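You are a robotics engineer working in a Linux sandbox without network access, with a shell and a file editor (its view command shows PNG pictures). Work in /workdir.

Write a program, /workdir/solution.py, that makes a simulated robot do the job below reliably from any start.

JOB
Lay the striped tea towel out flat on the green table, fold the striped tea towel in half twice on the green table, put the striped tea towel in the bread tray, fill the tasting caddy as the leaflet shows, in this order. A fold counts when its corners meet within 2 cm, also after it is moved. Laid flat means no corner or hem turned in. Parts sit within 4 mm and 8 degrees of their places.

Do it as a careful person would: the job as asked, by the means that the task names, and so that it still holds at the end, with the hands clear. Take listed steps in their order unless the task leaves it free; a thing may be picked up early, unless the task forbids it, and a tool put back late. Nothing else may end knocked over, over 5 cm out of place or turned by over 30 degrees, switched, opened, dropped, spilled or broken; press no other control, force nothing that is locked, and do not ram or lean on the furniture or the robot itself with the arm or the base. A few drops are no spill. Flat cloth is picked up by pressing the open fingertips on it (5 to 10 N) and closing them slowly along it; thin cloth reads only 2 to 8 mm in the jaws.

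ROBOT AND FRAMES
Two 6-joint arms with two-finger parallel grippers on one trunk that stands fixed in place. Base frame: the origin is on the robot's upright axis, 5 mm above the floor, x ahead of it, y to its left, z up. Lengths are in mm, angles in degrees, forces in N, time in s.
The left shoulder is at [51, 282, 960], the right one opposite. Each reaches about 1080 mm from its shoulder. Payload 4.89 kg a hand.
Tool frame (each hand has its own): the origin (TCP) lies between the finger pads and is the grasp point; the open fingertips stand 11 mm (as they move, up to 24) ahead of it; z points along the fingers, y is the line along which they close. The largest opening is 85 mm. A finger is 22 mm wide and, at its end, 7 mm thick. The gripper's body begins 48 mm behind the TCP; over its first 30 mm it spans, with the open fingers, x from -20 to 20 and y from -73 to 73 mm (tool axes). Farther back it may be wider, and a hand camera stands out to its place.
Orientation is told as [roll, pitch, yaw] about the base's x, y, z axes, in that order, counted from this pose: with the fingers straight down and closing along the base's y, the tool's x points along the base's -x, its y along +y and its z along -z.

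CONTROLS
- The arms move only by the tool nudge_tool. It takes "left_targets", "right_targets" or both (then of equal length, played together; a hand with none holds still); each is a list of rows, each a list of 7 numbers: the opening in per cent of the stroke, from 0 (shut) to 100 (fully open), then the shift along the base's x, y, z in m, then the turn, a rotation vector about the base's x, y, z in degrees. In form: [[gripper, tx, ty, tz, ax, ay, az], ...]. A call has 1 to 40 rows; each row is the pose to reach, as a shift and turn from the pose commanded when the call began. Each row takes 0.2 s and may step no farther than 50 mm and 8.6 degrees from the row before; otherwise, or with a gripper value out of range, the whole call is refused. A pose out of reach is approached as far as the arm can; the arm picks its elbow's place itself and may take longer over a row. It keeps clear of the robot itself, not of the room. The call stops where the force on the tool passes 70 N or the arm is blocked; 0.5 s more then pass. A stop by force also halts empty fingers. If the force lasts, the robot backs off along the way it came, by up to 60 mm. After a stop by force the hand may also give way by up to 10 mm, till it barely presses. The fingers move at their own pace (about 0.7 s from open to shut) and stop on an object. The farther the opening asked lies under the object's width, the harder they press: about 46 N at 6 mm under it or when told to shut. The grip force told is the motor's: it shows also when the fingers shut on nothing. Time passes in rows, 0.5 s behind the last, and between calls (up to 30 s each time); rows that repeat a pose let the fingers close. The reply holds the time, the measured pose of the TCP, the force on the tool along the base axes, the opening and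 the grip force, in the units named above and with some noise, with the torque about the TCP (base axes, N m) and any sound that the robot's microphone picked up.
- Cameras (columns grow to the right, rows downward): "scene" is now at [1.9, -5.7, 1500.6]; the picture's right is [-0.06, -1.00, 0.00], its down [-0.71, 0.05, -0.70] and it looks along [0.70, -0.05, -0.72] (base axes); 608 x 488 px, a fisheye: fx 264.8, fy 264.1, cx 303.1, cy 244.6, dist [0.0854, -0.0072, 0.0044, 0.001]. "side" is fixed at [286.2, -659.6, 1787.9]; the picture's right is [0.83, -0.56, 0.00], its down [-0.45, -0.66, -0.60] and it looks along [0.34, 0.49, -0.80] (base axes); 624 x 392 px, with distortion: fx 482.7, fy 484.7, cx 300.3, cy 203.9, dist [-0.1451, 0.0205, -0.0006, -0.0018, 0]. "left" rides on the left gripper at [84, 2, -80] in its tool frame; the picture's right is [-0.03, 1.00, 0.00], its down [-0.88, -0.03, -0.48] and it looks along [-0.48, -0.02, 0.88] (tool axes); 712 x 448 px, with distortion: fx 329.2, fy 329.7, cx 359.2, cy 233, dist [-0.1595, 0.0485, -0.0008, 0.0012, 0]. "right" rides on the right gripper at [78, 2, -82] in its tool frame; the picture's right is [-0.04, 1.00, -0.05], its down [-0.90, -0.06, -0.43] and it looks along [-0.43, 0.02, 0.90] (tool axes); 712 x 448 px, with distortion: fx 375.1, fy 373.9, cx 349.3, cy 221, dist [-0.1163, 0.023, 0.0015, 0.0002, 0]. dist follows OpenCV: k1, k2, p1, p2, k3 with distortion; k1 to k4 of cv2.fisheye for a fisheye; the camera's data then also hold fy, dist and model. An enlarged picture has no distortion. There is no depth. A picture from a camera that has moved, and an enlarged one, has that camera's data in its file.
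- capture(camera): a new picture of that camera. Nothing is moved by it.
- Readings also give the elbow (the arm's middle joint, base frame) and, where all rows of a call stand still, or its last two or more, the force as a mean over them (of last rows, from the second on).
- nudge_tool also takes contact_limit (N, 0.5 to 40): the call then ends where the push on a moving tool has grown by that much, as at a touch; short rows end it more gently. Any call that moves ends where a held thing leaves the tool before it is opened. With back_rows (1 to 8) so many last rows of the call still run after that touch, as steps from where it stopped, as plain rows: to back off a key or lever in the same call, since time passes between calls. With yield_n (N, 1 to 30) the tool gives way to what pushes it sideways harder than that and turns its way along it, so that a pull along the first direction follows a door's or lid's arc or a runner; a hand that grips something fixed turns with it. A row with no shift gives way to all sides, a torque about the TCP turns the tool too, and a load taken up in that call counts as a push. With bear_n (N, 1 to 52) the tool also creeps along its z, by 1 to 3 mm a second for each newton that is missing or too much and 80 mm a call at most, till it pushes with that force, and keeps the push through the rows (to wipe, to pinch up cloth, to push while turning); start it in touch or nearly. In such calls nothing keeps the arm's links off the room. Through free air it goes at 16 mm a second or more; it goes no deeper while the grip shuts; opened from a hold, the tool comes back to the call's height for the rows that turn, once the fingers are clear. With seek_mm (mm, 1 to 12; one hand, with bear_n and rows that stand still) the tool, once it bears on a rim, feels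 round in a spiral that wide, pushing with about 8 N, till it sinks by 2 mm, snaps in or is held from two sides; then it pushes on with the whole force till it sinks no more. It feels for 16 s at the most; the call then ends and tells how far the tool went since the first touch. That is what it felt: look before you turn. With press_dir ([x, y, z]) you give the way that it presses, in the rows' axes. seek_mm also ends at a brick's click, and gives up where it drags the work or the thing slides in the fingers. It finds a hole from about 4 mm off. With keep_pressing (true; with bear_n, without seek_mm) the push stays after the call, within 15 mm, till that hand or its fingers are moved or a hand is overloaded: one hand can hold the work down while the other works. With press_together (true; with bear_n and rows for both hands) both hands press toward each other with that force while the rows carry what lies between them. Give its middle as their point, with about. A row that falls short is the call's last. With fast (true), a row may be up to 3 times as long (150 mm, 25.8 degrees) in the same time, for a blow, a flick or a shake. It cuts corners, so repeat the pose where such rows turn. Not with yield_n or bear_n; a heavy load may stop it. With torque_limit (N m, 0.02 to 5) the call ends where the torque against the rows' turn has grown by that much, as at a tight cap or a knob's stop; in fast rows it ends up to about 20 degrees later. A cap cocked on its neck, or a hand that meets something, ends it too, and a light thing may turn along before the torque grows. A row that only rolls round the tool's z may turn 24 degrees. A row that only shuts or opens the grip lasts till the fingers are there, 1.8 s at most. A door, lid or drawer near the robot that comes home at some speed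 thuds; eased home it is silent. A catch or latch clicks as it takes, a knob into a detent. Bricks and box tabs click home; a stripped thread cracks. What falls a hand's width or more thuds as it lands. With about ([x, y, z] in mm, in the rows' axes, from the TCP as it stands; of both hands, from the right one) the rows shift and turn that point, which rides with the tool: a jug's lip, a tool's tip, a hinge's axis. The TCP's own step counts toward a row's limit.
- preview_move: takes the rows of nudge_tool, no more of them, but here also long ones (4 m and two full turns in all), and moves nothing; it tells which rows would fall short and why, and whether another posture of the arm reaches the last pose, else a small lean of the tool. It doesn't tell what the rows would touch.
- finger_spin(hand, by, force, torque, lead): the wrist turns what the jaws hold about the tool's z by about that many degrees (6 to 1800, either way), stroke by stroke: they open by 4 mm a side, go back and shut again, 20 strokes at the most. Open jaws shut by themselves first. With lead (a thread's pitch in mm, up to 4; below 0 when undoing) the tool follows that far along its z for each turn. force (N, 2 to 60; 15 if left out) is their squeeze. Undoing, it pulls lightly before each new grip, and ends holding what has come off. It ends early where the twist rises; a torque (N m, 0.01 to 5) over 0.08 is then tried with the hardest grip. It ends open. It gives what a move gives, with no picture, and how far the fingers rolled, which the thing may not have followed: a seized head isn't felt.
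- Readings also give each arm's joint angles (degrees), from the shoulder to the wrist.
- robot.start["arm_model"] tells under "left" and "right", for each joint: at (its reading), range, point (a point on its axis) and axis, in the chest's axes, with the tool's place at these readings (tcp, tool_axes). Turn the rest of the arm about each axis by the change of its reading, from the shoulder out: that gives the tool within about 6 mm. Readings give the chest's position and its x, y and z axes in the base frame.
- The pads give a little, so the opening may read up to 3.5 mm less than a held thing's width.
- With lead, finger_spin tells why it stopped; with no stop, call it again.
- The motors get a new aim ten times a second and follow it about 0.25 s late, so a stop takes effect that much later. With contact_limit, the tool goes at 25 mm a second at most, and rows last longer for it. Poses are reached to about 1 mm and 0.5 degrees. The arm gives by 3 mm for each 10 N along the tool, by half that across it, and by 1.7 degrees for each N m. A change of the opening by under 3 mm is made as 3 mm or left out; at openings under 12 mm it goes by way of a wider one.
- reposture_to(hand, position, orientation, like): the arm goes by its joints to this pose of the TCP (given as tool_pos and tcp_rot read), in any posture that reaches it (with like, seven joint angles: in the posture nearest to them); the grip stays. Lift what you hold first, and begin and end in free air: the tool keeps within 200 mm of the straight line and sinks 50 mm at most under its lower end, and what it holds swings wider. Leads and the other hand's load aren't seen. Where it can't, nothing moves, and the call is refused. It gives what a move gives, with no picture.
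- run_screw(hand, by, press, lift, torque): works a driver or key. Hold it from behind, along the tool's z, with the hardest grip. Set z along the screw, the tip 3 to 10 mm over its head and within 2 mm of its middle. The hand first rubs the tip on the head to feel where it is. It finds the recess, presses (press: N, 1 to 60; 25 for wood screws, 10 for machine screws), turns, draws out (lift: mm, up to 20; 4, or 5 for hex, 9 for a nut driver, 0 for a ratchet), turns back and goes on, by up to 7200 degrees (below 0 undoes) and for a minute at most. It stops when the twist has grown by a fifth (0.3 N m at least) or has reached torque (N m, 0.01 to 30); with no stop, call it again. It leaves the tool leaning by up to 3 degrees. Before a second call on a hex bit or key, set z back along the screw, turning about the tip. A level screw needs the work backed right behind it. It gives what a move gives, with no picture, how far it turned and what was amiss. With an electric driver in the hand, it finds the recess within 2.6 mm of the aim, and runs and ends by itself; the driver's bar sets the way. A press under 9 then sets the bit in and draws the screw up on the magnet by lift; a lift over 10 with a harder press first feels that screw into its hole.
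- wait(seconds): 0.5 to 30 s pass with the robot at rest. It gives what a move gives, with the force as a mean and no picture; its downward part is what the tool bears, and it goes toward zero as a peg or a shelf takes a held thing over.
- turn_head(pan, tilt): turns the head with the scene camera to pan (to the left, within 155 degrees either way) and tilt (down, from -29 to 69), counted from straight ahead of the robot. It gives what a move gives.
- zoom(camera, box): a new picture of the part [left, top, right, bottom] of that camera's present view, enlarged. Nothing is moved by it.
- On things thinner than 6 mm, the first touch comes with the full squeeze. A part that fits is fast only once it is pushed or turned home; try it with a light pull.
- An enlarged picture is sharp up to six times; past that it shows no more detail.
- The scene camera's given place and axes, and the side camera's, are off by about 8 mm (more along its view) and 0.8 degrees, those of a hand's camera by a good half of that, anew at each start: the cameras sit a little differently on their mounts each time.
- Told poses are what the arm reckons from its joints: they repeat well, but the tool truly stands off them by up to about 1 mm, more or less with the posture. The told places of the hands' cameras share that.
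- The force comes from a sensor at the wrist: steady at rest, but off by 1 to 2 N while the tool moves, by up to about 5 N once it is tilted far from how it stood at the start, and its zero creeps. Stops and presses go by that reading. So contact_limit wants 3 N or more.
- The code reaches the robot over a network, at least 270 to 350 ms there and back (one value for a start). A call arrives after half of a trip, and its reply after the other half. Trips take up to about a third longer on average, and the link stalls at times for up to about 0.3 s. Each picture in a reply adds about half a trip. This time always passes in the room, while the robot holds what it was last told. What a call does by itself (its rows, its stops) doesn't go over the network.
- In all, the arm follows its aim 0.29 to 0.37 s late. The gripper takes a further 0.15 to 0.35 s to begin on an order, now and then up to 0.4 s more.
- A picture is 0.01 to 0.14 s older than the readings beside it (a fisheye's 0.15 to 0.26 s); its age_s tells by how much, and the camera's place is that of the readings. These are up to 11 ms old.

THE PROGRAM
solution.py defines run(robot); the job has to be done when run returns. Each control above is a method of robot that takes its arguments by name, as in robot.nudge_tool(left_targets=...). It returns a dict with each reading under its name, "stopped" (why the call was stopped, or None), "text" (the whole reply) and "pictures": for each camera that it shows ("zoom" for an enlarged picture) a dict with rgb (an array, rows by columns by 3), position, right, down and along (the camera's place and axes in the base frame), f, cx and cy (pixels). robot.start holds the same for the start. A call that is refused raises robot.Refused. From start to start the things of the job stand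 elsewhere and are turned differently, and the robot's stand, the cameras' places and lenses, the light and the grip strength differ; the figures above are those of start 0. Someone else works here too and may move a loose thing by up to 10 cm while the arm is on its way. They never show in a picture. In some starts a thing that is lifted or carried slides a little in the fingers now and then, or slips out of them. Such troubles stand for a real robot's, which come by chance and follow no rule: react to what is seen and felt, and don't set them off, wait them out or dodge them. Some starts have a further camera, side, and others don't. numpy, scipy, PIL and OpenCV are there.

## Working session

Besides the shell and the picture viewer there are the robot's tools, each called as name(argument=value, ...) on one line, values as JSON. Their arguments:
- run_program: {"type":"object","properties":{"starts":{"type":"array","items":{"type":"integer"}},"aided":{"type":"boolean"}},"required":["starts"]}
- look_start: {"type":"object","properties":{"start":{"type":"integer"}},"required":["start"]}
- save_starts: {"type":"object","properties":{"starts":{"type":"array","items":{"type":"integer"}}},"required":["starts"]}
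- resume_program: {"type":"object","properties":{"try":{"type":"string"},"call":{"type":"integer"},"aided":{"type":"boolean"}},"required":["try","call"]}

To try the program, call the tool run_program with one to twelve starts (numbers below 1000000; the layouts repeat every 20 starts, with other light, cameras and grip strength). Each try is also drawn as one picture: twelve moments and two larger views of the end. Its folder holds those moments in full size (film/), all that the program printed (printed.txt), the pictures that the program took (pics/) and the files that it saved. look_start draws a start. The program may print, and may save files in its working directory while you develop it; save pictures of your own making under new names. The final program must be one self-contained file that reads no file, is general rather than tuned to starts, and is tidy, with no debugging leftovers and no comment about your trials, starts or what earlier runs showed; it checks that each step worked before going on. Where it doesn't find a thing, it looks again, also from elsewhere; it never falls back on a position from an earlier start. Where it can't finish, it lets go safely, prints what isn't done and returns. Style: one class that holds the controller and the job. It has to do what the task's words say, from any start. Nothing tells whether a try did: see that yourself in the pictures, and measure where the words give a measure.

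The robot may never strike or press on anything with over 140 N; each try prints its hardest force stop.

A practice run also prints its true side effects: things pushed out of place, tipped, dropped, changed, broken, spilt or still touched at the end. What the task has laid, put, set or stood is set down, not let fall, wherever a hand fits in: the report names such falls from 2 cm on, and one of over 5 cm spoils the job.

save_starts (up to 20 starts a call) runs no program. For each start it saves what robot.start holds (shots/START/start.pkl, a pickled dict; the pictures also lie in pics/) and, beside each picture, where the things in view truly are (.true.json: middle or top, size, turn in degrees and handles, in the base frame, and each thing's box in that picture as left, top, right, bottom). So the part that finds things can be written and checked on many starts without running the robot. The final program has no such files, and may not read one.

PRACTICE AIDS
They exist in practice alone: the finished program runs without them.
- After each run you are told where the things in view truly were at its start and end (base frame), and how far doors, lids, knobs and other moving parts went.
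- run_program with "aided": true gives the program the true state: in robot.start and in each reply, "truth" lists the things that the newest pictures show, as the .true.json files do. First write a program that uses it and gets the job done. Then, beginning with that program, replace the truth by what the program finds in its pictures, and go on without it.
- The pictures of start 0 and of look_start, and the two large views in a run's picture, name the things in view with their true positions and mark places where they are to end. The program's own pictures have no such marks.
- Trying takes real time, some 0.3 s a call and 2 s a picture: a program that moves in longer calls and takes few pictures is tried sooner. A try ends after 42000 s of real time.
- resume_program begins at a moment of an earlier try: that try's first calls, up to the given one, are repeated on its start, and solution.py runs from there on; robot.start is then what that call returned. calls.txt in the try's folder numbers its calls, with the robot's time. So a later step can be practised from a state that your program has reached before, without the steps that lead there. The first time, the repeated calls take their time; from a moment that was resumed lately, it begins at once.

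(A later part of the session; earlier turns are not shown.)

```bash
cd /workdir; cat src/d_towel.py src/m_motion.py
```

```text
# ---------------------------------------------------------------- the towel in pictures

TOWEL_LENGTH, TOWEL_WIDTH = 415.0, 285.0
STRIPE_PITCH, STRIPE_WIDTH = 47.5, 13.0
NAP = 5.0         # height of the cloth's face over the table
PINCH = 40.0      # opening from which the fingers gather cloth
HIGH = 450.0      # height at which the towel hangs free from two hands
WIDEST = 405.0    # span that leaves a diagonal just slack
OVERHANG = 26.0   # how far a hem is slid over the table's edge to be gripped
TIP_OVERHANG = 35.0  # the same for a corner
EDGE_LEAN = 48.0  # lean of the hand that grips it there
PRESS = {"bear_n": 10, "press_dir": [0, 0, -1]}


def tips(mask):
    """The convex points of an outline in a 1 mm map, as (point, bearing into the cloth, angle)."""
    line = ndimage.gaussian_filter1d(outline(mask), 1.5, axis=0, mode="wrap")
    back, on = (np.roll(line, shift, axis=0) - line for shift in (20, -20))
    first, second = (np.degrees(np.arctan2(v[:, 1], v[:, 0])) for v in (back, on))
    angle = (second - first) % 360
    peaks = np.flatnonzero((angle == ndimage.minimum_filter1d(angle, 25, mode="wrap")) & (angle < 168))
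    return [(line[k], first[k] + angle[k] / 2, angle[k]) for k in peaks]


def match_corner(cloth, red, point, inward):
    """How well a tip looks like a true corner, with stripes along one hem, and the bearing of its short hem."""
    along, over = np.meshgrid(np.arange(-10.0, 38, 4), np.arange(-11.0, 58, 2))
    inside = (along > 0) & (over > 0)
    nearness = np.exp(-np.hypot(along, over) / 45)
    apexes = point + grid((-4, -4), (5, 5), 2).reshape(-1, 2)
    matches = []
    for red_hem, side, swing in itertools.product((True, False), (1, -1), range(-24, 25, 6)):
        stripe = inside & ((over if red_hem else -over) % STRIPE_PITCH < STRIPE_WIDTH)
        long, short = inward + swing - side * 45, inward + swing + side * 45
        spots = apexes[:, None] + (along[..., None] * heading(long) + over[..., None] * heading(short)).reshape(-1, 2)
        has_cloth, has_red = (cv2.remap(image, spots.astype(np.float32), None, cv2.INTER_LINEAR) for image in (cloth, red))
        likeness = 1.0
        for region, seen in ((along < 0, 1 - has_cloth), (over < 0, 1 - has_cloth), (stripe, has_red),
                             (inside & ~stripe, has_cloth * (1 - has_red))):
            weights = (region * nearness).ravel()
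            likeness = likeness * (seen @ weights) / weights.sum()
        matches.append((float(likeness.max()), short))
    return max(matches)


def quadrangle(mask):
    """The corners of the four straight lines that an outline follows best."""
    line = outline(mask)
    corners = cv2.boxPoints(cv2.minAreaRect(line)).astype(float)
    for _ in range(2):
        sides = []
        for a, b in zip(corners, np.roll(corners, -1, axis=0)):
            along, off = placed(line - a, 0.0, -bearing(b - a)).T
            near = line[(abs(along / dist(a, b) - 0.5) < 0.45) & (abs(off) < 40)]
            sides.append(cv2.fitLine(near if len(near) > 5 else np.float32([a, b]), cv2.DIST_L1, 0, 0.01, 0.001)[:, 0])
        normals = [np.array([across(side[:2]) for side in pair]) for pair in zip(np.roll(sides, 1, axis=0), sides)]
        corners = np.array([np.linalg.lstsq(n, [n[0] @ a[2:], n[1] @ b[2:]], rcond=None)[0]
                            for n, a, b in zip(normals, np.roll(sides, 1, axis=0), sides)], float)
    return corners


def hem_point(towel, inside, direction):
    """Where a straight way from a point inside leaves the cloth."""
    line, cloth = along_line(towel, "mask", inside, inside + 300 * direction)
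    return line[np.argmax(cloth < 0.5)]


def skew(corners):
    """By how much a quadrangle is out of square; below 0 where the diagonal from corner 1 to 3 is the shorter."""
    a, b, c, d = corners
    return wrap(bearing(c + d - a - b) + 90 - bearing(a + d - b - c), 180)


def read_tips(mask, red, low):
    """The tips of the towel's outline, each with the bearings of the cloth behind it and of its short hem."""
    cloth, found = np.argwhere(mask)[:, ::-1], []
    for point, inward, angle in tips(mask):
        likeness, short = match_corner(mask.astype(np.float32), red, point, inward)
        behind = cloth[np.linalg.norm(cloth - point, axis=1) < 55].mean(axis=0)
        found.append({"point": low + point, "inward": bearing(behind - point), "angle": angle,
                      "likeness": likeness, "short": short})
    return found


def stripe_hull(mask, red, depth):
    """The cloth before the table's edge, which is told from the floor by its stripes only."""
    stripes = ndimage.binary_propagation(red & mask & (depth < 30), mask=red & (depth < 30))
    hull = np.zeros(mask.shape, np.uint8)
    if (stripes & (depth < 0)).any():
        cv2.fillConvexPoly(hull, cv2.convexHull(np.int32(np.argwhere(stripes)[:, ::-1])), 1)
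    return (hull > 0) & (depth < 5)


def cloth_points(towel, margin=0):
    """The points of the table that the towel covers, so far inside its outline."""
    return towel["low"] + np.argwhere(shrink(towel["mask"], margin))[:, ::-1]


def along_line(towel, layer, start, end):
    """The points of a line, and what one of the towel's maps holds there."""
    line = np.linspace(start, end, int(dist(start, end)) + 2)
    return line, cv2.remap(towel[layer].astype(np.float32), np.float32([line - towel["low"]]), None, cv2.INTER_LINEAR)[0]


def side_lengths(corners):
    """The lengths of a quadrangle's left and right side, and of its near and far side."""
    a, b, c, d = corners
    return np.array([[dist(a, d), dist(b, c)], [dist(a, b), dist(d, c)]])


def with_hems(corners):
    """A quadrangle's corners, each with the directions of its short and its long hem."""
    return [(corner, unit(corners[k ^ 1] - corner), unit(corners[3 - k] - corner)) for k, corner in enumerate(corners)]


class TeaTable:
    """The controller of both arms and the job."""

    def __init__(self, robot):
        self.robot = robot
        self.state = dict(robot.start)
        self.aim = {hand: self.pose(hand) for hand in HANDS}
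        self.opening = {hand: min(self.gap(hand), 85.0) for hand in HANDS}
        self.arm = {hand: self.measure_arm(hand) for hand in HANDS}
        self.mount = {camera: np.zeros(6) for camera in (*HANDS, "scene")}
        self.cells = grid((400, -800), (1350, 850), CELL)
        self.top = np.ones(self.cells.shape[:2], bool)
        self.floor = 750.0
        self.scale = 1.0
        self.parts = []
        self.edge = self.ahead = self.breadth = self.leaflet = None
        self.tray = self.caddy = self.bed = self.bed_depth = None
        self.tray_leeway = 38.0
        self.done = 0
        self.twist = dict.fromkeys(HANDS, 0.0)
        self.facing = dict.fromkeys(HANDS, 0.0)

    # ------------------------------------------------------------ arms

    def pose(self, hand):
        axes = Rotation.from_euler("xyz", self.state[hand + "_tcp_rot"], degrees=True).as_matrix()
        return np.array(self.state[hand + "_tool_pos"], float), axes @ FINGERS_DOWN

    def gap(self, hand):
        return float(self.state[hand + "_finger_gap"])

    def force(self, hand):
        return np.array(self.state[hand + "_wrist_force"], float)

    def measure_arm(self, hand):
        """The arm's link lengths and the place of its camera."""
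        model = self.robot.start["arm_model"][hand]
        point, axis = np.array(model["point"]), np.array(model["axis"])
        upper, lower = (np.linalg.norm(np.cross(point[a] - point[b], axis[1])) for a, b in ((1, 3), (3, 4)))
        position, axes = self.pose(hand)
        camera = self.robot.start["pictures"][hand]
        return {"base": point[0] + self.state["chest position"], "upper": upper, "lower": lower,
                "offset": (point[5] - point[0]) @ axis[1],
                "wrist": abs((point[6] - point[5]) @ axis[5]),
                "tool": abs((point[5] - model["tcp"]) @ axis[6]),
                "camera": (np.array(camera["position"]) - 14 * np.array(camera["along"]) - position) @ axes}

    def play(self, rows, **options):
        """Send rows of (position, axes, opening) for one or both hands; tell whether they ran to the end."""
        count = len(next(iter(rows.values())))
        for first in range(0, max(count - 1, 1), 39):
            batch = {hand: rows[hand][first:first + 40] for hand in rows}
            targets = {hand + "_targets": [[float(np.clip(opening / 0.85, 0, 100)),
                                            *((position - self.aim[hand][0]) / 1000).tolist(),
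                                            *turn_between(self.aim[hand][1], axes).tolist()]
                                           for position, axes, opening in batch[hand]] for hand in batch}
            self.state.update(self.robot.nudge_tool(**targets, **options))
            short = False
            for hand in batch:
                position, axes, self.opening[hand] = batch[hand][-1]
                reached, reached_axes = self.pose(hand)
                off = max(dist(position, reached) / 2.5, np.linalg.norm(turn_between(axes, reached_axes)) / 1.5)
                short |= off > 2 and "bear_n" not in options
                share = 1.0 if off > 1 or self.state["stopped"] else 0.3
                self.aim[hand] = (position + share * (reached - position),
                                  turn(share * turn_between(axes, reached_axes)) @ axes)
            if short or self.state["stopped"]:
                return False
        return True

    def move(self, paths, speed=220.0, settle=0, **options):
        """Lead hands together through equally many (position, axes, opening) waypoints; None keeps a value."""
        rows = {hand: [] for hand in paths}
        last = {hand: (*self.aim[hand], self.opening[hand]) for hand in paths}
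        for waypoints in zip(*paths.values()):
            goal = {hand: tuple(old if new is None else new for old, new in zip(last[hand], waypoint))
                    for hand, waypoint in zip(paths, waypoints)}
            spin = {hand: turn_between(last[hand][1], goal[hand][1]) for hand in paths}
            count = int(max(max(dist(goal[hand][0], last[hand][0]) / (0.2 * speed),
                                np.linalg.norm(spin[hand]) / 7.5) for hand in paths)) + 1
            for hand in paths:
                shift = goal[hand][0] - last[hand][0]
                rows[hand] += [(last[hand][0] + shift * k / count, turn(spin[hand] * k / count) @ last[hand][1],
                                goal[hand][2]) for k in range(1, count + 1)]
            last = goal
        return self.play({hand: rows[hand] + rows[hand][-1:] * settle for hand in rows}, **options)

    def wrist_joints(self, hand, position, axes):
        """The three wrist joints' places at a tool pose, from the tool inward."""
        arm = self.arm[hand]
        last = position - arm["tool"] * axes[:, 2]
        out = (last - arm["base"])[:2]
        swing = np.degrees(np.arcsin(np.clip(arm["offset"] / np.linalg.norm(out), -1, 1)))
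        normal = at(across(heading(bearing(out) - swing)), 0.0)
        middle = last - arm["wrist"] * unit(np.cross(axes[:, 2], normal))
        return last, middle, middle - arm["offset"] * normal

    def slack(self, hand, position, axes):
        """How much farther the arm could stretch at a tool pose."""
        arm = self.arm[hand]
        return arm["upper"] + arm["lower"] - dist(self.wrist_joints(hand, position, axes)[2], arm["base"])

    def outward(self, hand, place):
        """The bearing of a place from the arm's base."""
        return bearing(place[:2] - self.arm[hand]["base"][:2])

    def balls(self, hand, position, axes, opening):
        """Hand, wrist and the end of the forearm at a tool pose, as balls (x, y, z, radius)."""
        arm = self.arm[hand]
        tool = np.vstack([finger_balls(opening), [*arm["camera"], 27],
                          [(0, 0, -z, r) for z, r in ((75, 36), (115, 55), (160, 42), (200, 42), (248, 48))]])
        last, middle, first = self.wrist_joints(hand, position, axes)
        span = min(dist(first, arm["base"]), arm["upper"] + arm["lower"])
        inward = unit(arm["base"] - first)
        cosine = (span ** 2 + arm["lower"] ** 2 - arm["upper"] ** 2) / (2 * span * arm["lower"])
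        forearm = cosine * inward + np.sqrt(max(1 - cosine ** 2, 0)) * unit(UP - inward[2] * inward)
        wrist = [(last + middle) / 2, middle, (middle + first) / 2, *(first + k * forearm for k in (0, 70, 140, 210))]
        return np.vstack([np.c_[position + tool[:, :3] @ axes.T, tool[:, 3]], np.c_[wrist, np.full(len(wrist), 50.0)]])

    def fingertips(self, place, height, axes, opening):
        """The waypoint that has the fingertips' lowest edge at this height over a place on the table."""
        overhang = 11 * abs(axes[2, 0]) + (opening / 2 + 7) * abs(axes[2, 1])
        return at(place, self.floor + height + overhang) - tip_reach(opening) * axes[:, 2], axes, opening

    def travel(self, goals, height=130.0, **options):
        """Bring hands to waypoints by way of a height over the table, turning each wrist within its range."""
        paths = {}
        spins = {hand: self.wrist_yaw(hand, *goal[:2]) - self.wrist_yaw(hand, *self.aim[hand])
                 for hand, goal in goals.items()}
        shares = np.linspace(0, 1, 3 + int(max(map(abs, spins.values())) / 23))
        for hand, (position, axes, opening) in goals.items():
            start, start_axes = self.aim[hand]
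            lifted, over = (at(p, max(p[2], self.floor + height)) for p in (start, position))
            tilt = turn_between(start_axes, turn(-spins[hand] * UP) @ axes)
            paths[hand] = []
            for share in shares:
                between = turn(share * spins[hand] * UP) @ turn(share * tilt) @ start_axes
                point = lifted + share * (over - lifted)
                while self.slack(hand, point, between) < 6:
                    point = point + 4 * unit(self.arm[hand]["base"] - point) * [1, 1, 0.2]
                paths[hand].append((point, between, opening if share else None))
            paths[hand].append((position, None, None))
        return self.move(paths, **options) and self.arrived(goals)

    def arrived(self, goals):
        return all(dist(self.pose(hand)[0], goal[0]) < 4 for hand, goal in goals.items())

    def rest(self, hand):
        """A waypoint out of the way of the other arm and of the head's view."""
        return self.arm[hand]["base"] + [420, SIDE[hand] * 110, 110], attitude(), 85.0

    def look(self, camera, around=None):
        """A new view with the table's shade; with base-frame points given, one that is enlarged on them."""
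        view = self.tinted(self.unmasked(camera, self.robot.capture(camera=camera)["pictures"][camera]))
        if around is None:
            return view
        pixels = np.clip(project(view, around), 0, view["rgb"].shape[1::-1])
        box = np.r_[np.floor(pixels.min(axis=0)), np.ceil(pixels.max(axis=0))].astype(int)
        if min(box[2:] - box[:2]) < 20:
            return view
        return self.tinted(self.unmasked(camera, self.robot.zoom(camera=camera, box=box.tolist())["pictures"]["zoom"]))

    def unmasked(self, camera, picture, stance=None):
        """The view of a picture, without the parts that the camera's own fingers and the other arm hide."""
        view = make_view(picture, self.mount[camera])
        if camera in HANDS:
            stance = stance or self.stance()
            position, axes, opening = stance[camera]
            view["hidden"] = np.zeros(view["rgb"].shape[:2], np.uint8)
            half, tip = opening / 2, tip_reach(opening)
            finger = [(14, half - 3, tip + 3), (14, half + 12, tip + 3), (15, half - 3, tip - 40), (16, half + 24, tip - 40)]
            links = finger[2:] + [(22, 5, -50), (22, 76, -50), (20, half + 35, tip - 48)]
            bodies = [np.array([(a * x, side * y, z) for x, y, z in shape for a in (1, -1)]) @ axes.T + position
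                      for shape, side in itertools.product((finger, links), (1, -1))]
            sphere = np.vstack([np.roll(at(ring(16), 0.0), k, axis=1) for k in range(3)])
            bodies += [ball[:3] + 1.15 * ball[3] * sphere for ball in self.balls(OTHER[camera], *stance[OTHER[camera]])]
            for pixels in (project(view, body) for body in bodies):
                if (pixels[:, 0] > -1e3).sum() > 2:
                    cv2.fillConvexPoly(view["hidden"], cv2.convexHull(pixels[pixels[:, 0] > -1e3].astype(np.int32)), 1)
        return view

    def wrist_yaw(self, hand, position, axes):
        """The tool's yaw, counted without a jump over the range of the arm's last joint."""
        straight = self.straight(hand, position, axes)
        return straight + wrap(bearing([axes[1, 1] - axes[0, 0], -axes[1, 0] - axes[0, 1]]) - straight)

    def straight(self, hand, position, axes):
        """The yaw at which the arm's last joint is in the middle of its range."""
        return self.outward(hand, self.wrist_joints(hand, position, axes)[2])

    def stance(self):
        """Both hands' poses and openings."""
        return {hand: (*self.pose(hand), self.gap(hand)) for hand in HANDS}
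```

```bash
cd /workdir; cat src/n_survey.py src/p_parts.py
```

```text
    # ------------------------------------------------------------ the table

    def tinted(self, view):
        """Add the table's shade, as this picture renders it, to a view."""
        image, seen = sample(view, at(self.cells[::3, ::3], self.floor))
        seen &= self.top[::3, ::3] & (image.max(axis=-1) > 45)
        return {**view, "table": table_shade(image[seen] if seen.sum() > 20 else view["rgb"])}

    def find_table(self, view):
        """The green top as a mask over the map's cells, and its near edge, from a view of all of it."""
        image, seen = sample(view, at(self.cells, self.floor))
        image = cv2.GaussianBlur(image, (0, 0), 1.5)
        shade = shades(image)
        seen = shrink(seen, 4) & (shade[..., 2] < np.median(shade[seen][:, 2]) + 0.05)
        tint = shade - table_shade(image[seen])
        pieces = blobs(shrink(seen & (np.hypot(tint[..., 1], tint[..., 2]) < 0.065) & (tint[..., 0] > -0.35), 3), 9000)
        if not pieces:
            return False
        box = cv2.boxPoints(cv2.minAreaRect(np.vstack([outline(grow(piece, 3)) for piece in pieces])))
        self.top = cv2.fillConvexPoly(np.zeros(seen.shape, np.uint8), box.astype(np.int32), 1) > 0
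        corners = self.cells[0, 0] + CELL * box
        right, left = sorted(sorted(corners, key=lambda p: p[0])[:2], key=lambda p: p[1])
        self.edge, self.ahead, self.breadth = (left + right) / 2, bearing(left - right) - 90, dist(left, right)
        return self.breadth > 500

    def spot(self, depth, left):
        """The point that lies so far behind the table's near edge and to the left of its middle."""
        return placed([depth, left], self.edge, self.ahead)

    def on_table(self, points):
        """The inverse of spot."""
        return placed(np.asarray(points)[..., :2] - self.edge, 0.0, -self.ahead)

    def cell_of(self, points):
        """Index of the map's cells at some points."""
        index = np.rint((np.asarray(points)[..., :2] - self.cells[0, 0]) / CELL).astype(int)
        index = np.clip(index, 0, np.array(self.top.shape[::-1]) - 1)
        return index[..., 1], index[..., 0]

    def vantage(self, hand, target, yaw, height, back=0.0, off=12.0):
        """A waypoint whose camera, at a height, sees a target so many degrees off the vertical."""
        while True:
            axes = attitude(yaw, -back, yaw)
            camera = at(target - height * np.tan(np.radians(off)) * heading(yaw), self.floor + height)
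            position = camera - axes @ self.arm[hand]["camera"] + 12 * UP
            if self.slack(hand, position, axes) > 8:
                return position, axes, 85.0
            if abs(wrap(yaw - self.outward(hand, target))) < 50 and back > -20:
                back, off = back - 3, off + 2
            else:
                target = target - 10 * heading(self.outward(hand, target))

    def survey(self):
        """Find the table, calibrate the hands' cameras over it and map what stands on it."""
        self.travel({hand: self.rest(hand) for hand in HANDS})
        for pan, tilt in ((0, 42), (8, 36), (-8, 48)):
            self.robot.turn_head(pan=pan, tilt=tilt)
            if self.find_table(self.look("scene", at([(520, 700), (520, -640), (1300, 0)], self.floor))):
                break
        else:
            raise Trouble("the green table was not found")
        side = self.breadth / 2
        tour = [((200, 150, 0, 400, 5), (200, 150 - side, 0, 400, 5)),
                ((270, 60, -90, 380, 5), (270, 100 - side, 90, 360, 0)),
                ((300, 180, -45, 300, -10), (130, 160 - side, 20, 300, 0)),
                ((280, side - 190, 70, 400, 5), (280, 170 - side, -80, 360, 0)),
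                ((370, 170, 0, 340, 8), (390, 160 - side, 0, 320, 8)),
                ((270, side - 180, -90, 400, 8), (270, 260 - side, 80, 360, 5))]
        shots, stances = [], []
        for stop in tour:
            self.travel({hand: self.vantage(hand, self.spot(depth, left), self.ahead + yaw, height, back)
                         for hand, (depth, left, yaw, height, back) in zip(HANDS, stop)}, settle=2)
            shots += [(hand, self.robot.capture(camera=hand)["pictures"][hand]) for hand in HANDS]
            stances += [self.stance()] * 2
        mounts, marks = calibrate(shots, self.floor)
        if len(marks) < 50:
            raise Trouble("the cameras show too little to be calibrated")
        self.mount.update(mounts)
        self.floor = np.percentile(marks[:, 2], 4) - 0.5
        self.map_table([self.tinted(self.unmasked(*shot, stance)) for shot, stance in zip(shots, stances)])

    def bare_cells(self, views, points, height=0.0):
        """Where any of the views sees the bare table, and where any of them sees at all."""
        bare, covered = np.zeros((2, *points.shape[:2]), bool)
        for view in views:
            image, seen = sample(view, at(points, self.floor + height), cv2.GaussianBlur(view["rgb"], (0, 0), 0.7))
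            bare |= seen & is_table(shades(image) - view["table"])
            covered |= seen
        return bare, covered

    def map_table(self, views):
        """Fix the table's edges, the leaflet, the tray, the caddy and the parts from calibrated views."""
        over = [view for view in views if self.on_table(view["origin"])[0] > 70]
        bare = blobs(grow(shrink(self.bare_cells(over, self.cells)[0] & grow(self.top, 25), 3), 3))[0]
        depth, left = self.on_table(self.cells[bare]).T
        strips = np.arange(left.min() + 30, left.max() - 30, 20)
        front = [self.spot(depth[abs(left - s) < 10].min(), s) for s in strips]
        dx, dy, *point = cv2.fitLine(np.float32(front), cv2.DIST_L1, 0, 0.01, 0.001)[:, 0].astype(float)
        self.edge, self.ahead = np.array(point), wrap(bearing([dx, dy]) - 90, 180)
        depth, left = self.on_table(self.cells[bare]).T
        far, (right_end, left_end) = np.percentile(depth, 99.8), np.percentile(left, [0.2, 99.8])
        self.edge, self.breadth = self.spot(0, (left_end + right_end) / 2), left_end - right_end
        depth, left = np.moveaxis(self.on_table(self.cells), -1, 0)
        self.top = (depth > 0) & (depth < far) & (abs(left) < self.breadth / 2)
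        self.map_leaflet(self.top & ~self.bare_cells(views, self.cells)[0], depth > far - 60)
        self.touch_table(bare)
        if not self.note_things(views):
            self.see_things()

    def caddies(self, views, low, high):
        """Where some views show the caddy, leaving out its pictures on the leaflet."""
        return [fit for view in views for fit in find_caddies(view, self.floor, low, high)
                if self.top[self.cell_of(fit[:2])] and not self.leaflet[self.cell_of(fit[:2])]]

    def note_things(self, views):
        """Note where the views show the caddy, the tray and the parts; tell whether all of them are known."""
        low, high = self.cells[self.top].min(axis=0) - 60, self.cells[self.top].max(axis=0) + 60
        caddies = self.caddies(views, low, high)
        trays = [t for t in (find_tray(view, self.floor, low, high) for view in views) if t is not None]
        if not caddies or not trays:
            return False
        if self.caddy is None:
            self.scale = float(np.median([caddy[3] for caddy in caddies]))
        self.caddy = min(caddies, key=lambda c: sum(dist(c[:2], other[:2]) for other in caddies))
        self.tray = min(trays, key=lambda t: sum(dist(t[0], other[0]) for other in trays))
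        self.note_parts(views, low, high)
        return len(self.parts) == len(SOCKETS)

    def see_things(self):
        """Look at both ends of the table, from as many sides as it takes to find all the things again."""
        views, side = [], self.breadth / 2
        for depth, yaw, height in ((260, 85, 400), (230, 0, 400), (370, 60, 360), (130, 30, 360), (280, -80, 360)):
            self.travel({hand: self.vantage(hand, self.spot(depth, SIDE[hand] * (side - 150)),
                                            self.ahead - SIDE[hand] * yaw, height, 8, 10) for hand in HANDS}, settle=2)
            views += [self.look(hand) for hand in HANDS]
            if len(views) > 2 and self.note_things(views):
                return
        if self.caddy is None:
            raise Trouble("the caddy or the tray was not found")

    def things_moved(self, views):
        """Whether the views show bare table where the tray, the caddy or a part is thought to stand."""
        bare = self.bare_cells(views, self.cells)[0]
        return (any(bare[shrink(ground, 3)].mean() > 0.04 for ground in (self.covers(*self.tray), self.under_caddy()))
                or any(self.is_gone(part, views) for part in self.parts))

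    def is_gone(self, part, views):
        """Whether the views show the table where a part's foot and its top should be."""
        return all(self.bare_cells(views, part["place"] + radius * self.scale * ring(24)[None], height)[0].mean() > 0.8
                   for radius, height in ((9, 0.0), (15.5, PART_HEIGHT[part["kind"]] * self.scale)))

    def map_leaflet(self, taken, rear):
        """The height of the leaflet, which leans back from its foot at the rear of the table."""
        self.leaflet = np.zeros(taken.shape)
        for piece in blobs(shrink(taken | ~self.top, 16) & self.top, 1500):
            if (piece & rear).sum() > 1000:
                depth, left = self.on_table(self.cells[grow(piece, 16) & self.top]).T
                strips = np.arange(left.min() + 40, left.max() - 40, 10)
                foot = np.float32([(s, depth[abs(left - s) < 5].min()) for s in strips])
                dx, dy, x, y = cv2.fitLine(foot, cv2.DIST_L1, 0, 0.01, 0.001)[:, 0]
                span = left.min() - 15, left.max() + 15
                depth, left = np.moveaxis(self.on_table(self.cells), -1, 0)
                behind = depth - y - (left - x) * dy / dx
                self.leaflet = np.clip(12 + 2.2 * behind, 0, 320) * (behind > 0) * (left > span[0]) * (left < span[1])
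                return

    def touch_table(self, bare):
        """Feel the table's height with shut fingers, at a bare place."""
        room = ndimage.distance_transform_edt(bare & self.top)
        room[np.linalg.norm(self.cells - self.arm["left"]["base"][:2], axis=-1) > 860] = 0
        place = self.cells[np.unravel_index(room.argmax(), room.shape)]
        self.travel({"left": self.fingertips(place, 12, attitude(), 0.0), "right": self.rest("right")}, settle=2)
        idle = self.force("left")[2]
        if not self.move({"left": [self.fingertips(place, -10, attitude(), 0.0)]}, speed=8, contact_limit=4):
            self.floor = self.pose("left")[0][2] - tip_reach(0) + 0.05 * (self.force("left")[2] - idle)
        self.travel({"left": self.rest("left")})

    def sightings(self, views, low, high):
        """The parts that some views show standing on the green table or in the caddy, the clearest first."""
        groups, feet = [], SOCKET_FLOOR * self.scale * self.under_caddy()
        for view in views:
            for kind, place, clarity in find_parts(view, self.floor, low, high, self.scale):
                if self.top[self.cell_of(place)] and not self.leaflet[self.cell_of(place)]:
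                    sight = view["origin"] - at(place, self.floor + PART_HEIGHT[kind] * self.scale)
                    place = place + feet[self.cell_of(place)] * sight[:2] / sight[2]
                    group = next((g for g in groups if g[0][0] == kind and dist(g[0][1], place) < 8), None)
                    if group is None:
                        groups.append([(kind, place, clarity)])
                    else:
                        group.append((kind, place, clarity))
        parts = []
        for group in sorted(groups, key=lambda g: -sum(clarity ** 6 for _, _, clarity in g)):
            place = np.median([place for _, place, _ in group], axis=0)
            if max(clarity for _, _, clarity in group) > 0.8 and all(dist(place, p["place"]) > 33 for p in parts):
                parts.append({"kind": group[0][0], "place": place, "foot": feet[self.cell_of(place)]})
        return parts

    def note_parts(self, views, low, high):
        """Bring the list of parts up to date with what the views show."""
        seen = self.sightings(views, low, high)
        for old in self.parts:
            if not self.is_gone(old, views) and all(dist(old["place"], part["place"]) > 30 for part in seen):
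                seen.append(old)
        self.parts = [part for kind in PART_HEIGHT
                      for part in [p for p in seen if p["kind"] == kind][:3 if kind == "pot" else 1]]

    def covers(self, middle, angle, length, width):
        """The map's cells under a rectangle."""
        return np.all(abs(placed(self.cells - middle, 0.0, -angle)) < [length / 2, width / 2], axis=-1)

    def relief(self, parts, tray=True):
        """Heights of what stands on the table; the neighbouring tables count as full."""
        depth, left = np.moveaxis(self.on_table(self.cells), -1, 0)
        beside = abs(left) - self.breadth / 2
        heights = np.maximum(self.leaflet, (beside > 15) * np.where(depth > 190, 170.0, 33.0 * (depth > 0)))
        if tray:
            heights[self.covers(*self.tray)] = TRAY_HEIGHT + 4
            heights[shrink(self.covers(*self.tray), 13 / CELL)] = TRAY_FLOOR
        heights[self.under_caddy()] = 25
        for part in parts:
            heights[np.linalg.norm(self.cells - part["place"], axis=-1) < 18.5 * self.scale] = 54 + part["foot"]
        return heights

    def room_map(self, heights):
        """For each of the LEVELS, the distance from each cell to anything that reaches above that level."""
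        return np.array([CELL * cv2.distanceTransform((heights <= level).astype(np.uint8), cv2.DIST_L2, 5)
                         .clip(0, 400) for level in LEVELS])

    def clearance(self, room, balls):
        """The least sideways distance from some balls to what stands around them."""
        bottom = balls[:, 2] - 0.75 * balls[:, 3] - self.floor
        level = np.clip(np.searchsorted(LEVELS, bottom) - 1, 0, len(LEVELS) - 1)
        return float((room[(level, *self.cell_of(balls))] - balls[:, 3]).min())

    def under_caddy(self):
        return self.covers(self.caddy[:2], self.caddy[2], 177 * self.scale, 130 * self.scale)

    # ------------------------------------------------------------ jars and pots

    def part_grip(self, part, foot, axes, opening, lift=0.0, place=None):
        """The waypoint at which the pads lie on the upper half of a part."""
        place = part["place"] if place is None else place
        pads = at(place, self.floor + foot + lift + PART_HEIGHT[part["kind"]] * self.scale - 10)
        return pads - 10 * axes[:, 2], axes, opening

    def plan_carry(self, part, goal, foot, extra=0.0):
        """The hand and its axes for taking a part and for setting it down upright, with room at both ends."""
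        room = self.room_map(np.maximum(self.relief([p for p in self.parts if p is not part]), extra))
        width, plans = 36 * self.scale, []
        for hand, lean in itertools.product(("right", "left"), (0, 10, -10, 18, -18, 25, -25, -32, -38)):
            ends = []
            for place, level, opening, wish in ((part["place"], part["foot"], width + 14, 12),
                                                (goal, foot, width + 8, 7)):
                choices = [(-1e3, None)]
                for spin in range(-150, 151, 10) if lean >= 0 else (*range(110, 171, 10), *range(-170, -109, 10)):
                    yaw = self.outward(hand, place) + SIDE[hand] * 9 + spin
                    grip = self.part_grip(part, level, attitude(yaw, lean, yaw), opening, place=place)
                    if min(self.slack(hand, grip[0] + lift * UP, grip[1]) for lift in (0, 90)) > 6:
                        free = self.clearance(room, self.balls(hand, *grip))
                        choices.append((min(free - wish, 0) - 0.02 * abs(spin), grip[1]))
                ends.append(max(choices, key=lambda choice: choice[0]))
            plans.append((ends[0][0] + ends[1][0] - 0.15 * abs(lean), hand, ends[0][1], ends[1][1]))
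            if plans[-1][0] > -3:
                break
        merit, *plan = max(plans, key=lambda p: p[0])
        if merit < -100:
            raise Trouble(f"the {part['kind']} part is out of reach")
        return plan

    def spot_part(self, hand, part):
        """Look for a part around its place and note where it stands; tell whether it was found."""
        view = self.look(hand)
        others = [p["place"] for p in self.parts if p is not part]
        found = [p for p in self.sightings([view], part["place"] - 175, part["place"] + 175)
                 if p["kind"] == part["kind"] and all(dist(p["place"], other) > 25 for other in others)]
        if found:
            part.update(found[0])
            self.centre(part, view)
        return bool(found)

    def centre(self, part, view):
        """Note a part's exact place; tell whether the view shows it there."""
        place = centre_part(view, part, self.floor, self.scale)
        if place is not None:
            part["place"] = place
        return place is not None

    def swing(self, hand, goal, height=130.0, **options):
        """Travel with one hand, turning the wrist the way that keeps it within its range; the other hand rests."""
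        if dist(self.aim[OTHER[hand]][0], self.rest(OTHER[hand])[0]) > 20:
            self.travel({OTHER[hand]: self.rest(OTHER[hand])})
        return self.travel({hand: goal}, height, **options)

    def take_part(self, part, goal, foot, extra):
        """Find a part anew, grip it and lift it; tell the hand and its axes for setting it down, or None."""
        for yaw, height in ((0, 270), (50, 340), (-50, 380)):
            hand = "right" if self.on_table(part["place"])[1] < 100 else "left"
            self.swing(hand, self.vantage(hand, part["place"], self.outward(hand, part["place"]) + yaw, height, 5),
                       settle=1)
            if self.spot_part(hand, part):
                break
        else:
            return None
        width = 36 * self.scale
        hand, axes, end_axes = self.plan_carry(part, goal, foot, extra)
        level = part["foot"]
        if not self.swing(hand, self.part_grip(part, level, axes, width + 14, 42), settle=1):
            return None
        if not self.centre(part, self.look(hand)):
            return None
        grip = self.part_grip(part, level, axes, width + 14)
        if self.move({hand: [self.part_grip(part, level, axes, width + 14, 30), grip]}, speed=50, contact_limit=6):
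            self.move({hand: [(None, None, width - 7)]}, settle=2)
            if abs(self.gap(hand) - width) < 4.5 and self.state[hand + "_gripper_force"] > 5:
                return hand, end_axes
            self.move({hand: [(None, None, width + 14)]})
        self.move({hand: [(grip[0] + 70 * UP, None, None)]})
        return None

    def holds_part(self, hand):
        return self.gap(hand) > 36 * self.scale - 5 > self.opening[hand]

    def release_part(self, hand):
        self.move({hand: [(None, None, 36 * self.scale + 8)]}, settle=1)
        self.move({hand: [(self.aim[hand][0] + 60 * UP, None, None)]}, speed=120)

    def set_down(self, hand, part, place, foot, axes, heights):
        """Carry a held part to a place, over what stands on the way, and lower it; tell whether it stands there."""
        way = np.linspace(self.aim[hand][0][:2], place, 40)
        lift = np.clip(heights[self.cell_of(way)].max() + 14, 42, 85) - foot
        over, near, seat, deep = (self.part_grip(part, foot, axes, None, up, place) for up in (lift, foot + 8, 0, -14))
        if not self.swing(hand, over, over[0][2] - self.floor, speed=140, settle=1) or not self.holds_part(hand):
            return False
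        if foot and self.bare_cells([self.look(hand)], self.cells)[0][shrink(self.under_caddy(), 3)].mean() > 0.06:
            return False
        self.move({hand: [near]}, speed=60)
        for limit in (5, 7):
            if self.pose(hand)[0][2] > seat[0][2] + 2.5:
                self.move({hand: [deep]}, speed=15, contact_limit=limit)
                self.debug("touch", self.pose(hand)[0][2] - seat[0][2])
        if foot and self.pose(hand)[0][2] > seat[0][2] + 6:
            self.move({hand: [(None, None, None)]}, settle=2, bear_n=8, seek_mm=5, press_dir=[0, 0, -1])
        return self.holds_part(hand) and abs(self.pose(hand)[0][2] - seat[0][2]) < (6 if foot else 12)

    def carry_part(self, part, goal, foot=0.0, extra=0.0):
        """Move a part to a place on the table, or into a socket whose floor is at foot; tell whether it got there."""
        taken = self.take_part(part, goal, foot, extra)
        if taken is None:
            return False
        hand, axes = taken
        home = part["place"], part["foot"], self.aim[hand][1]
        heights = cv2.dilate(np.maximum(self.relief([p for p in self.parts if p is not part]), extra), disc(48 / CELL))
        there = self.set_down(hand, part, goal, foot, axes, heights)
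        if there:
            part.update(place=np.array(goal), foot=foot)
        elif self.holds_part(hand) and not self.set_down(hand, part, *home, heights):
            self.move({hand: [(self.aim[hand][0] - 90 * UP, None, None)]}, speed=20, contact_limit=5)
        self.release_part(hand)
        return there
```

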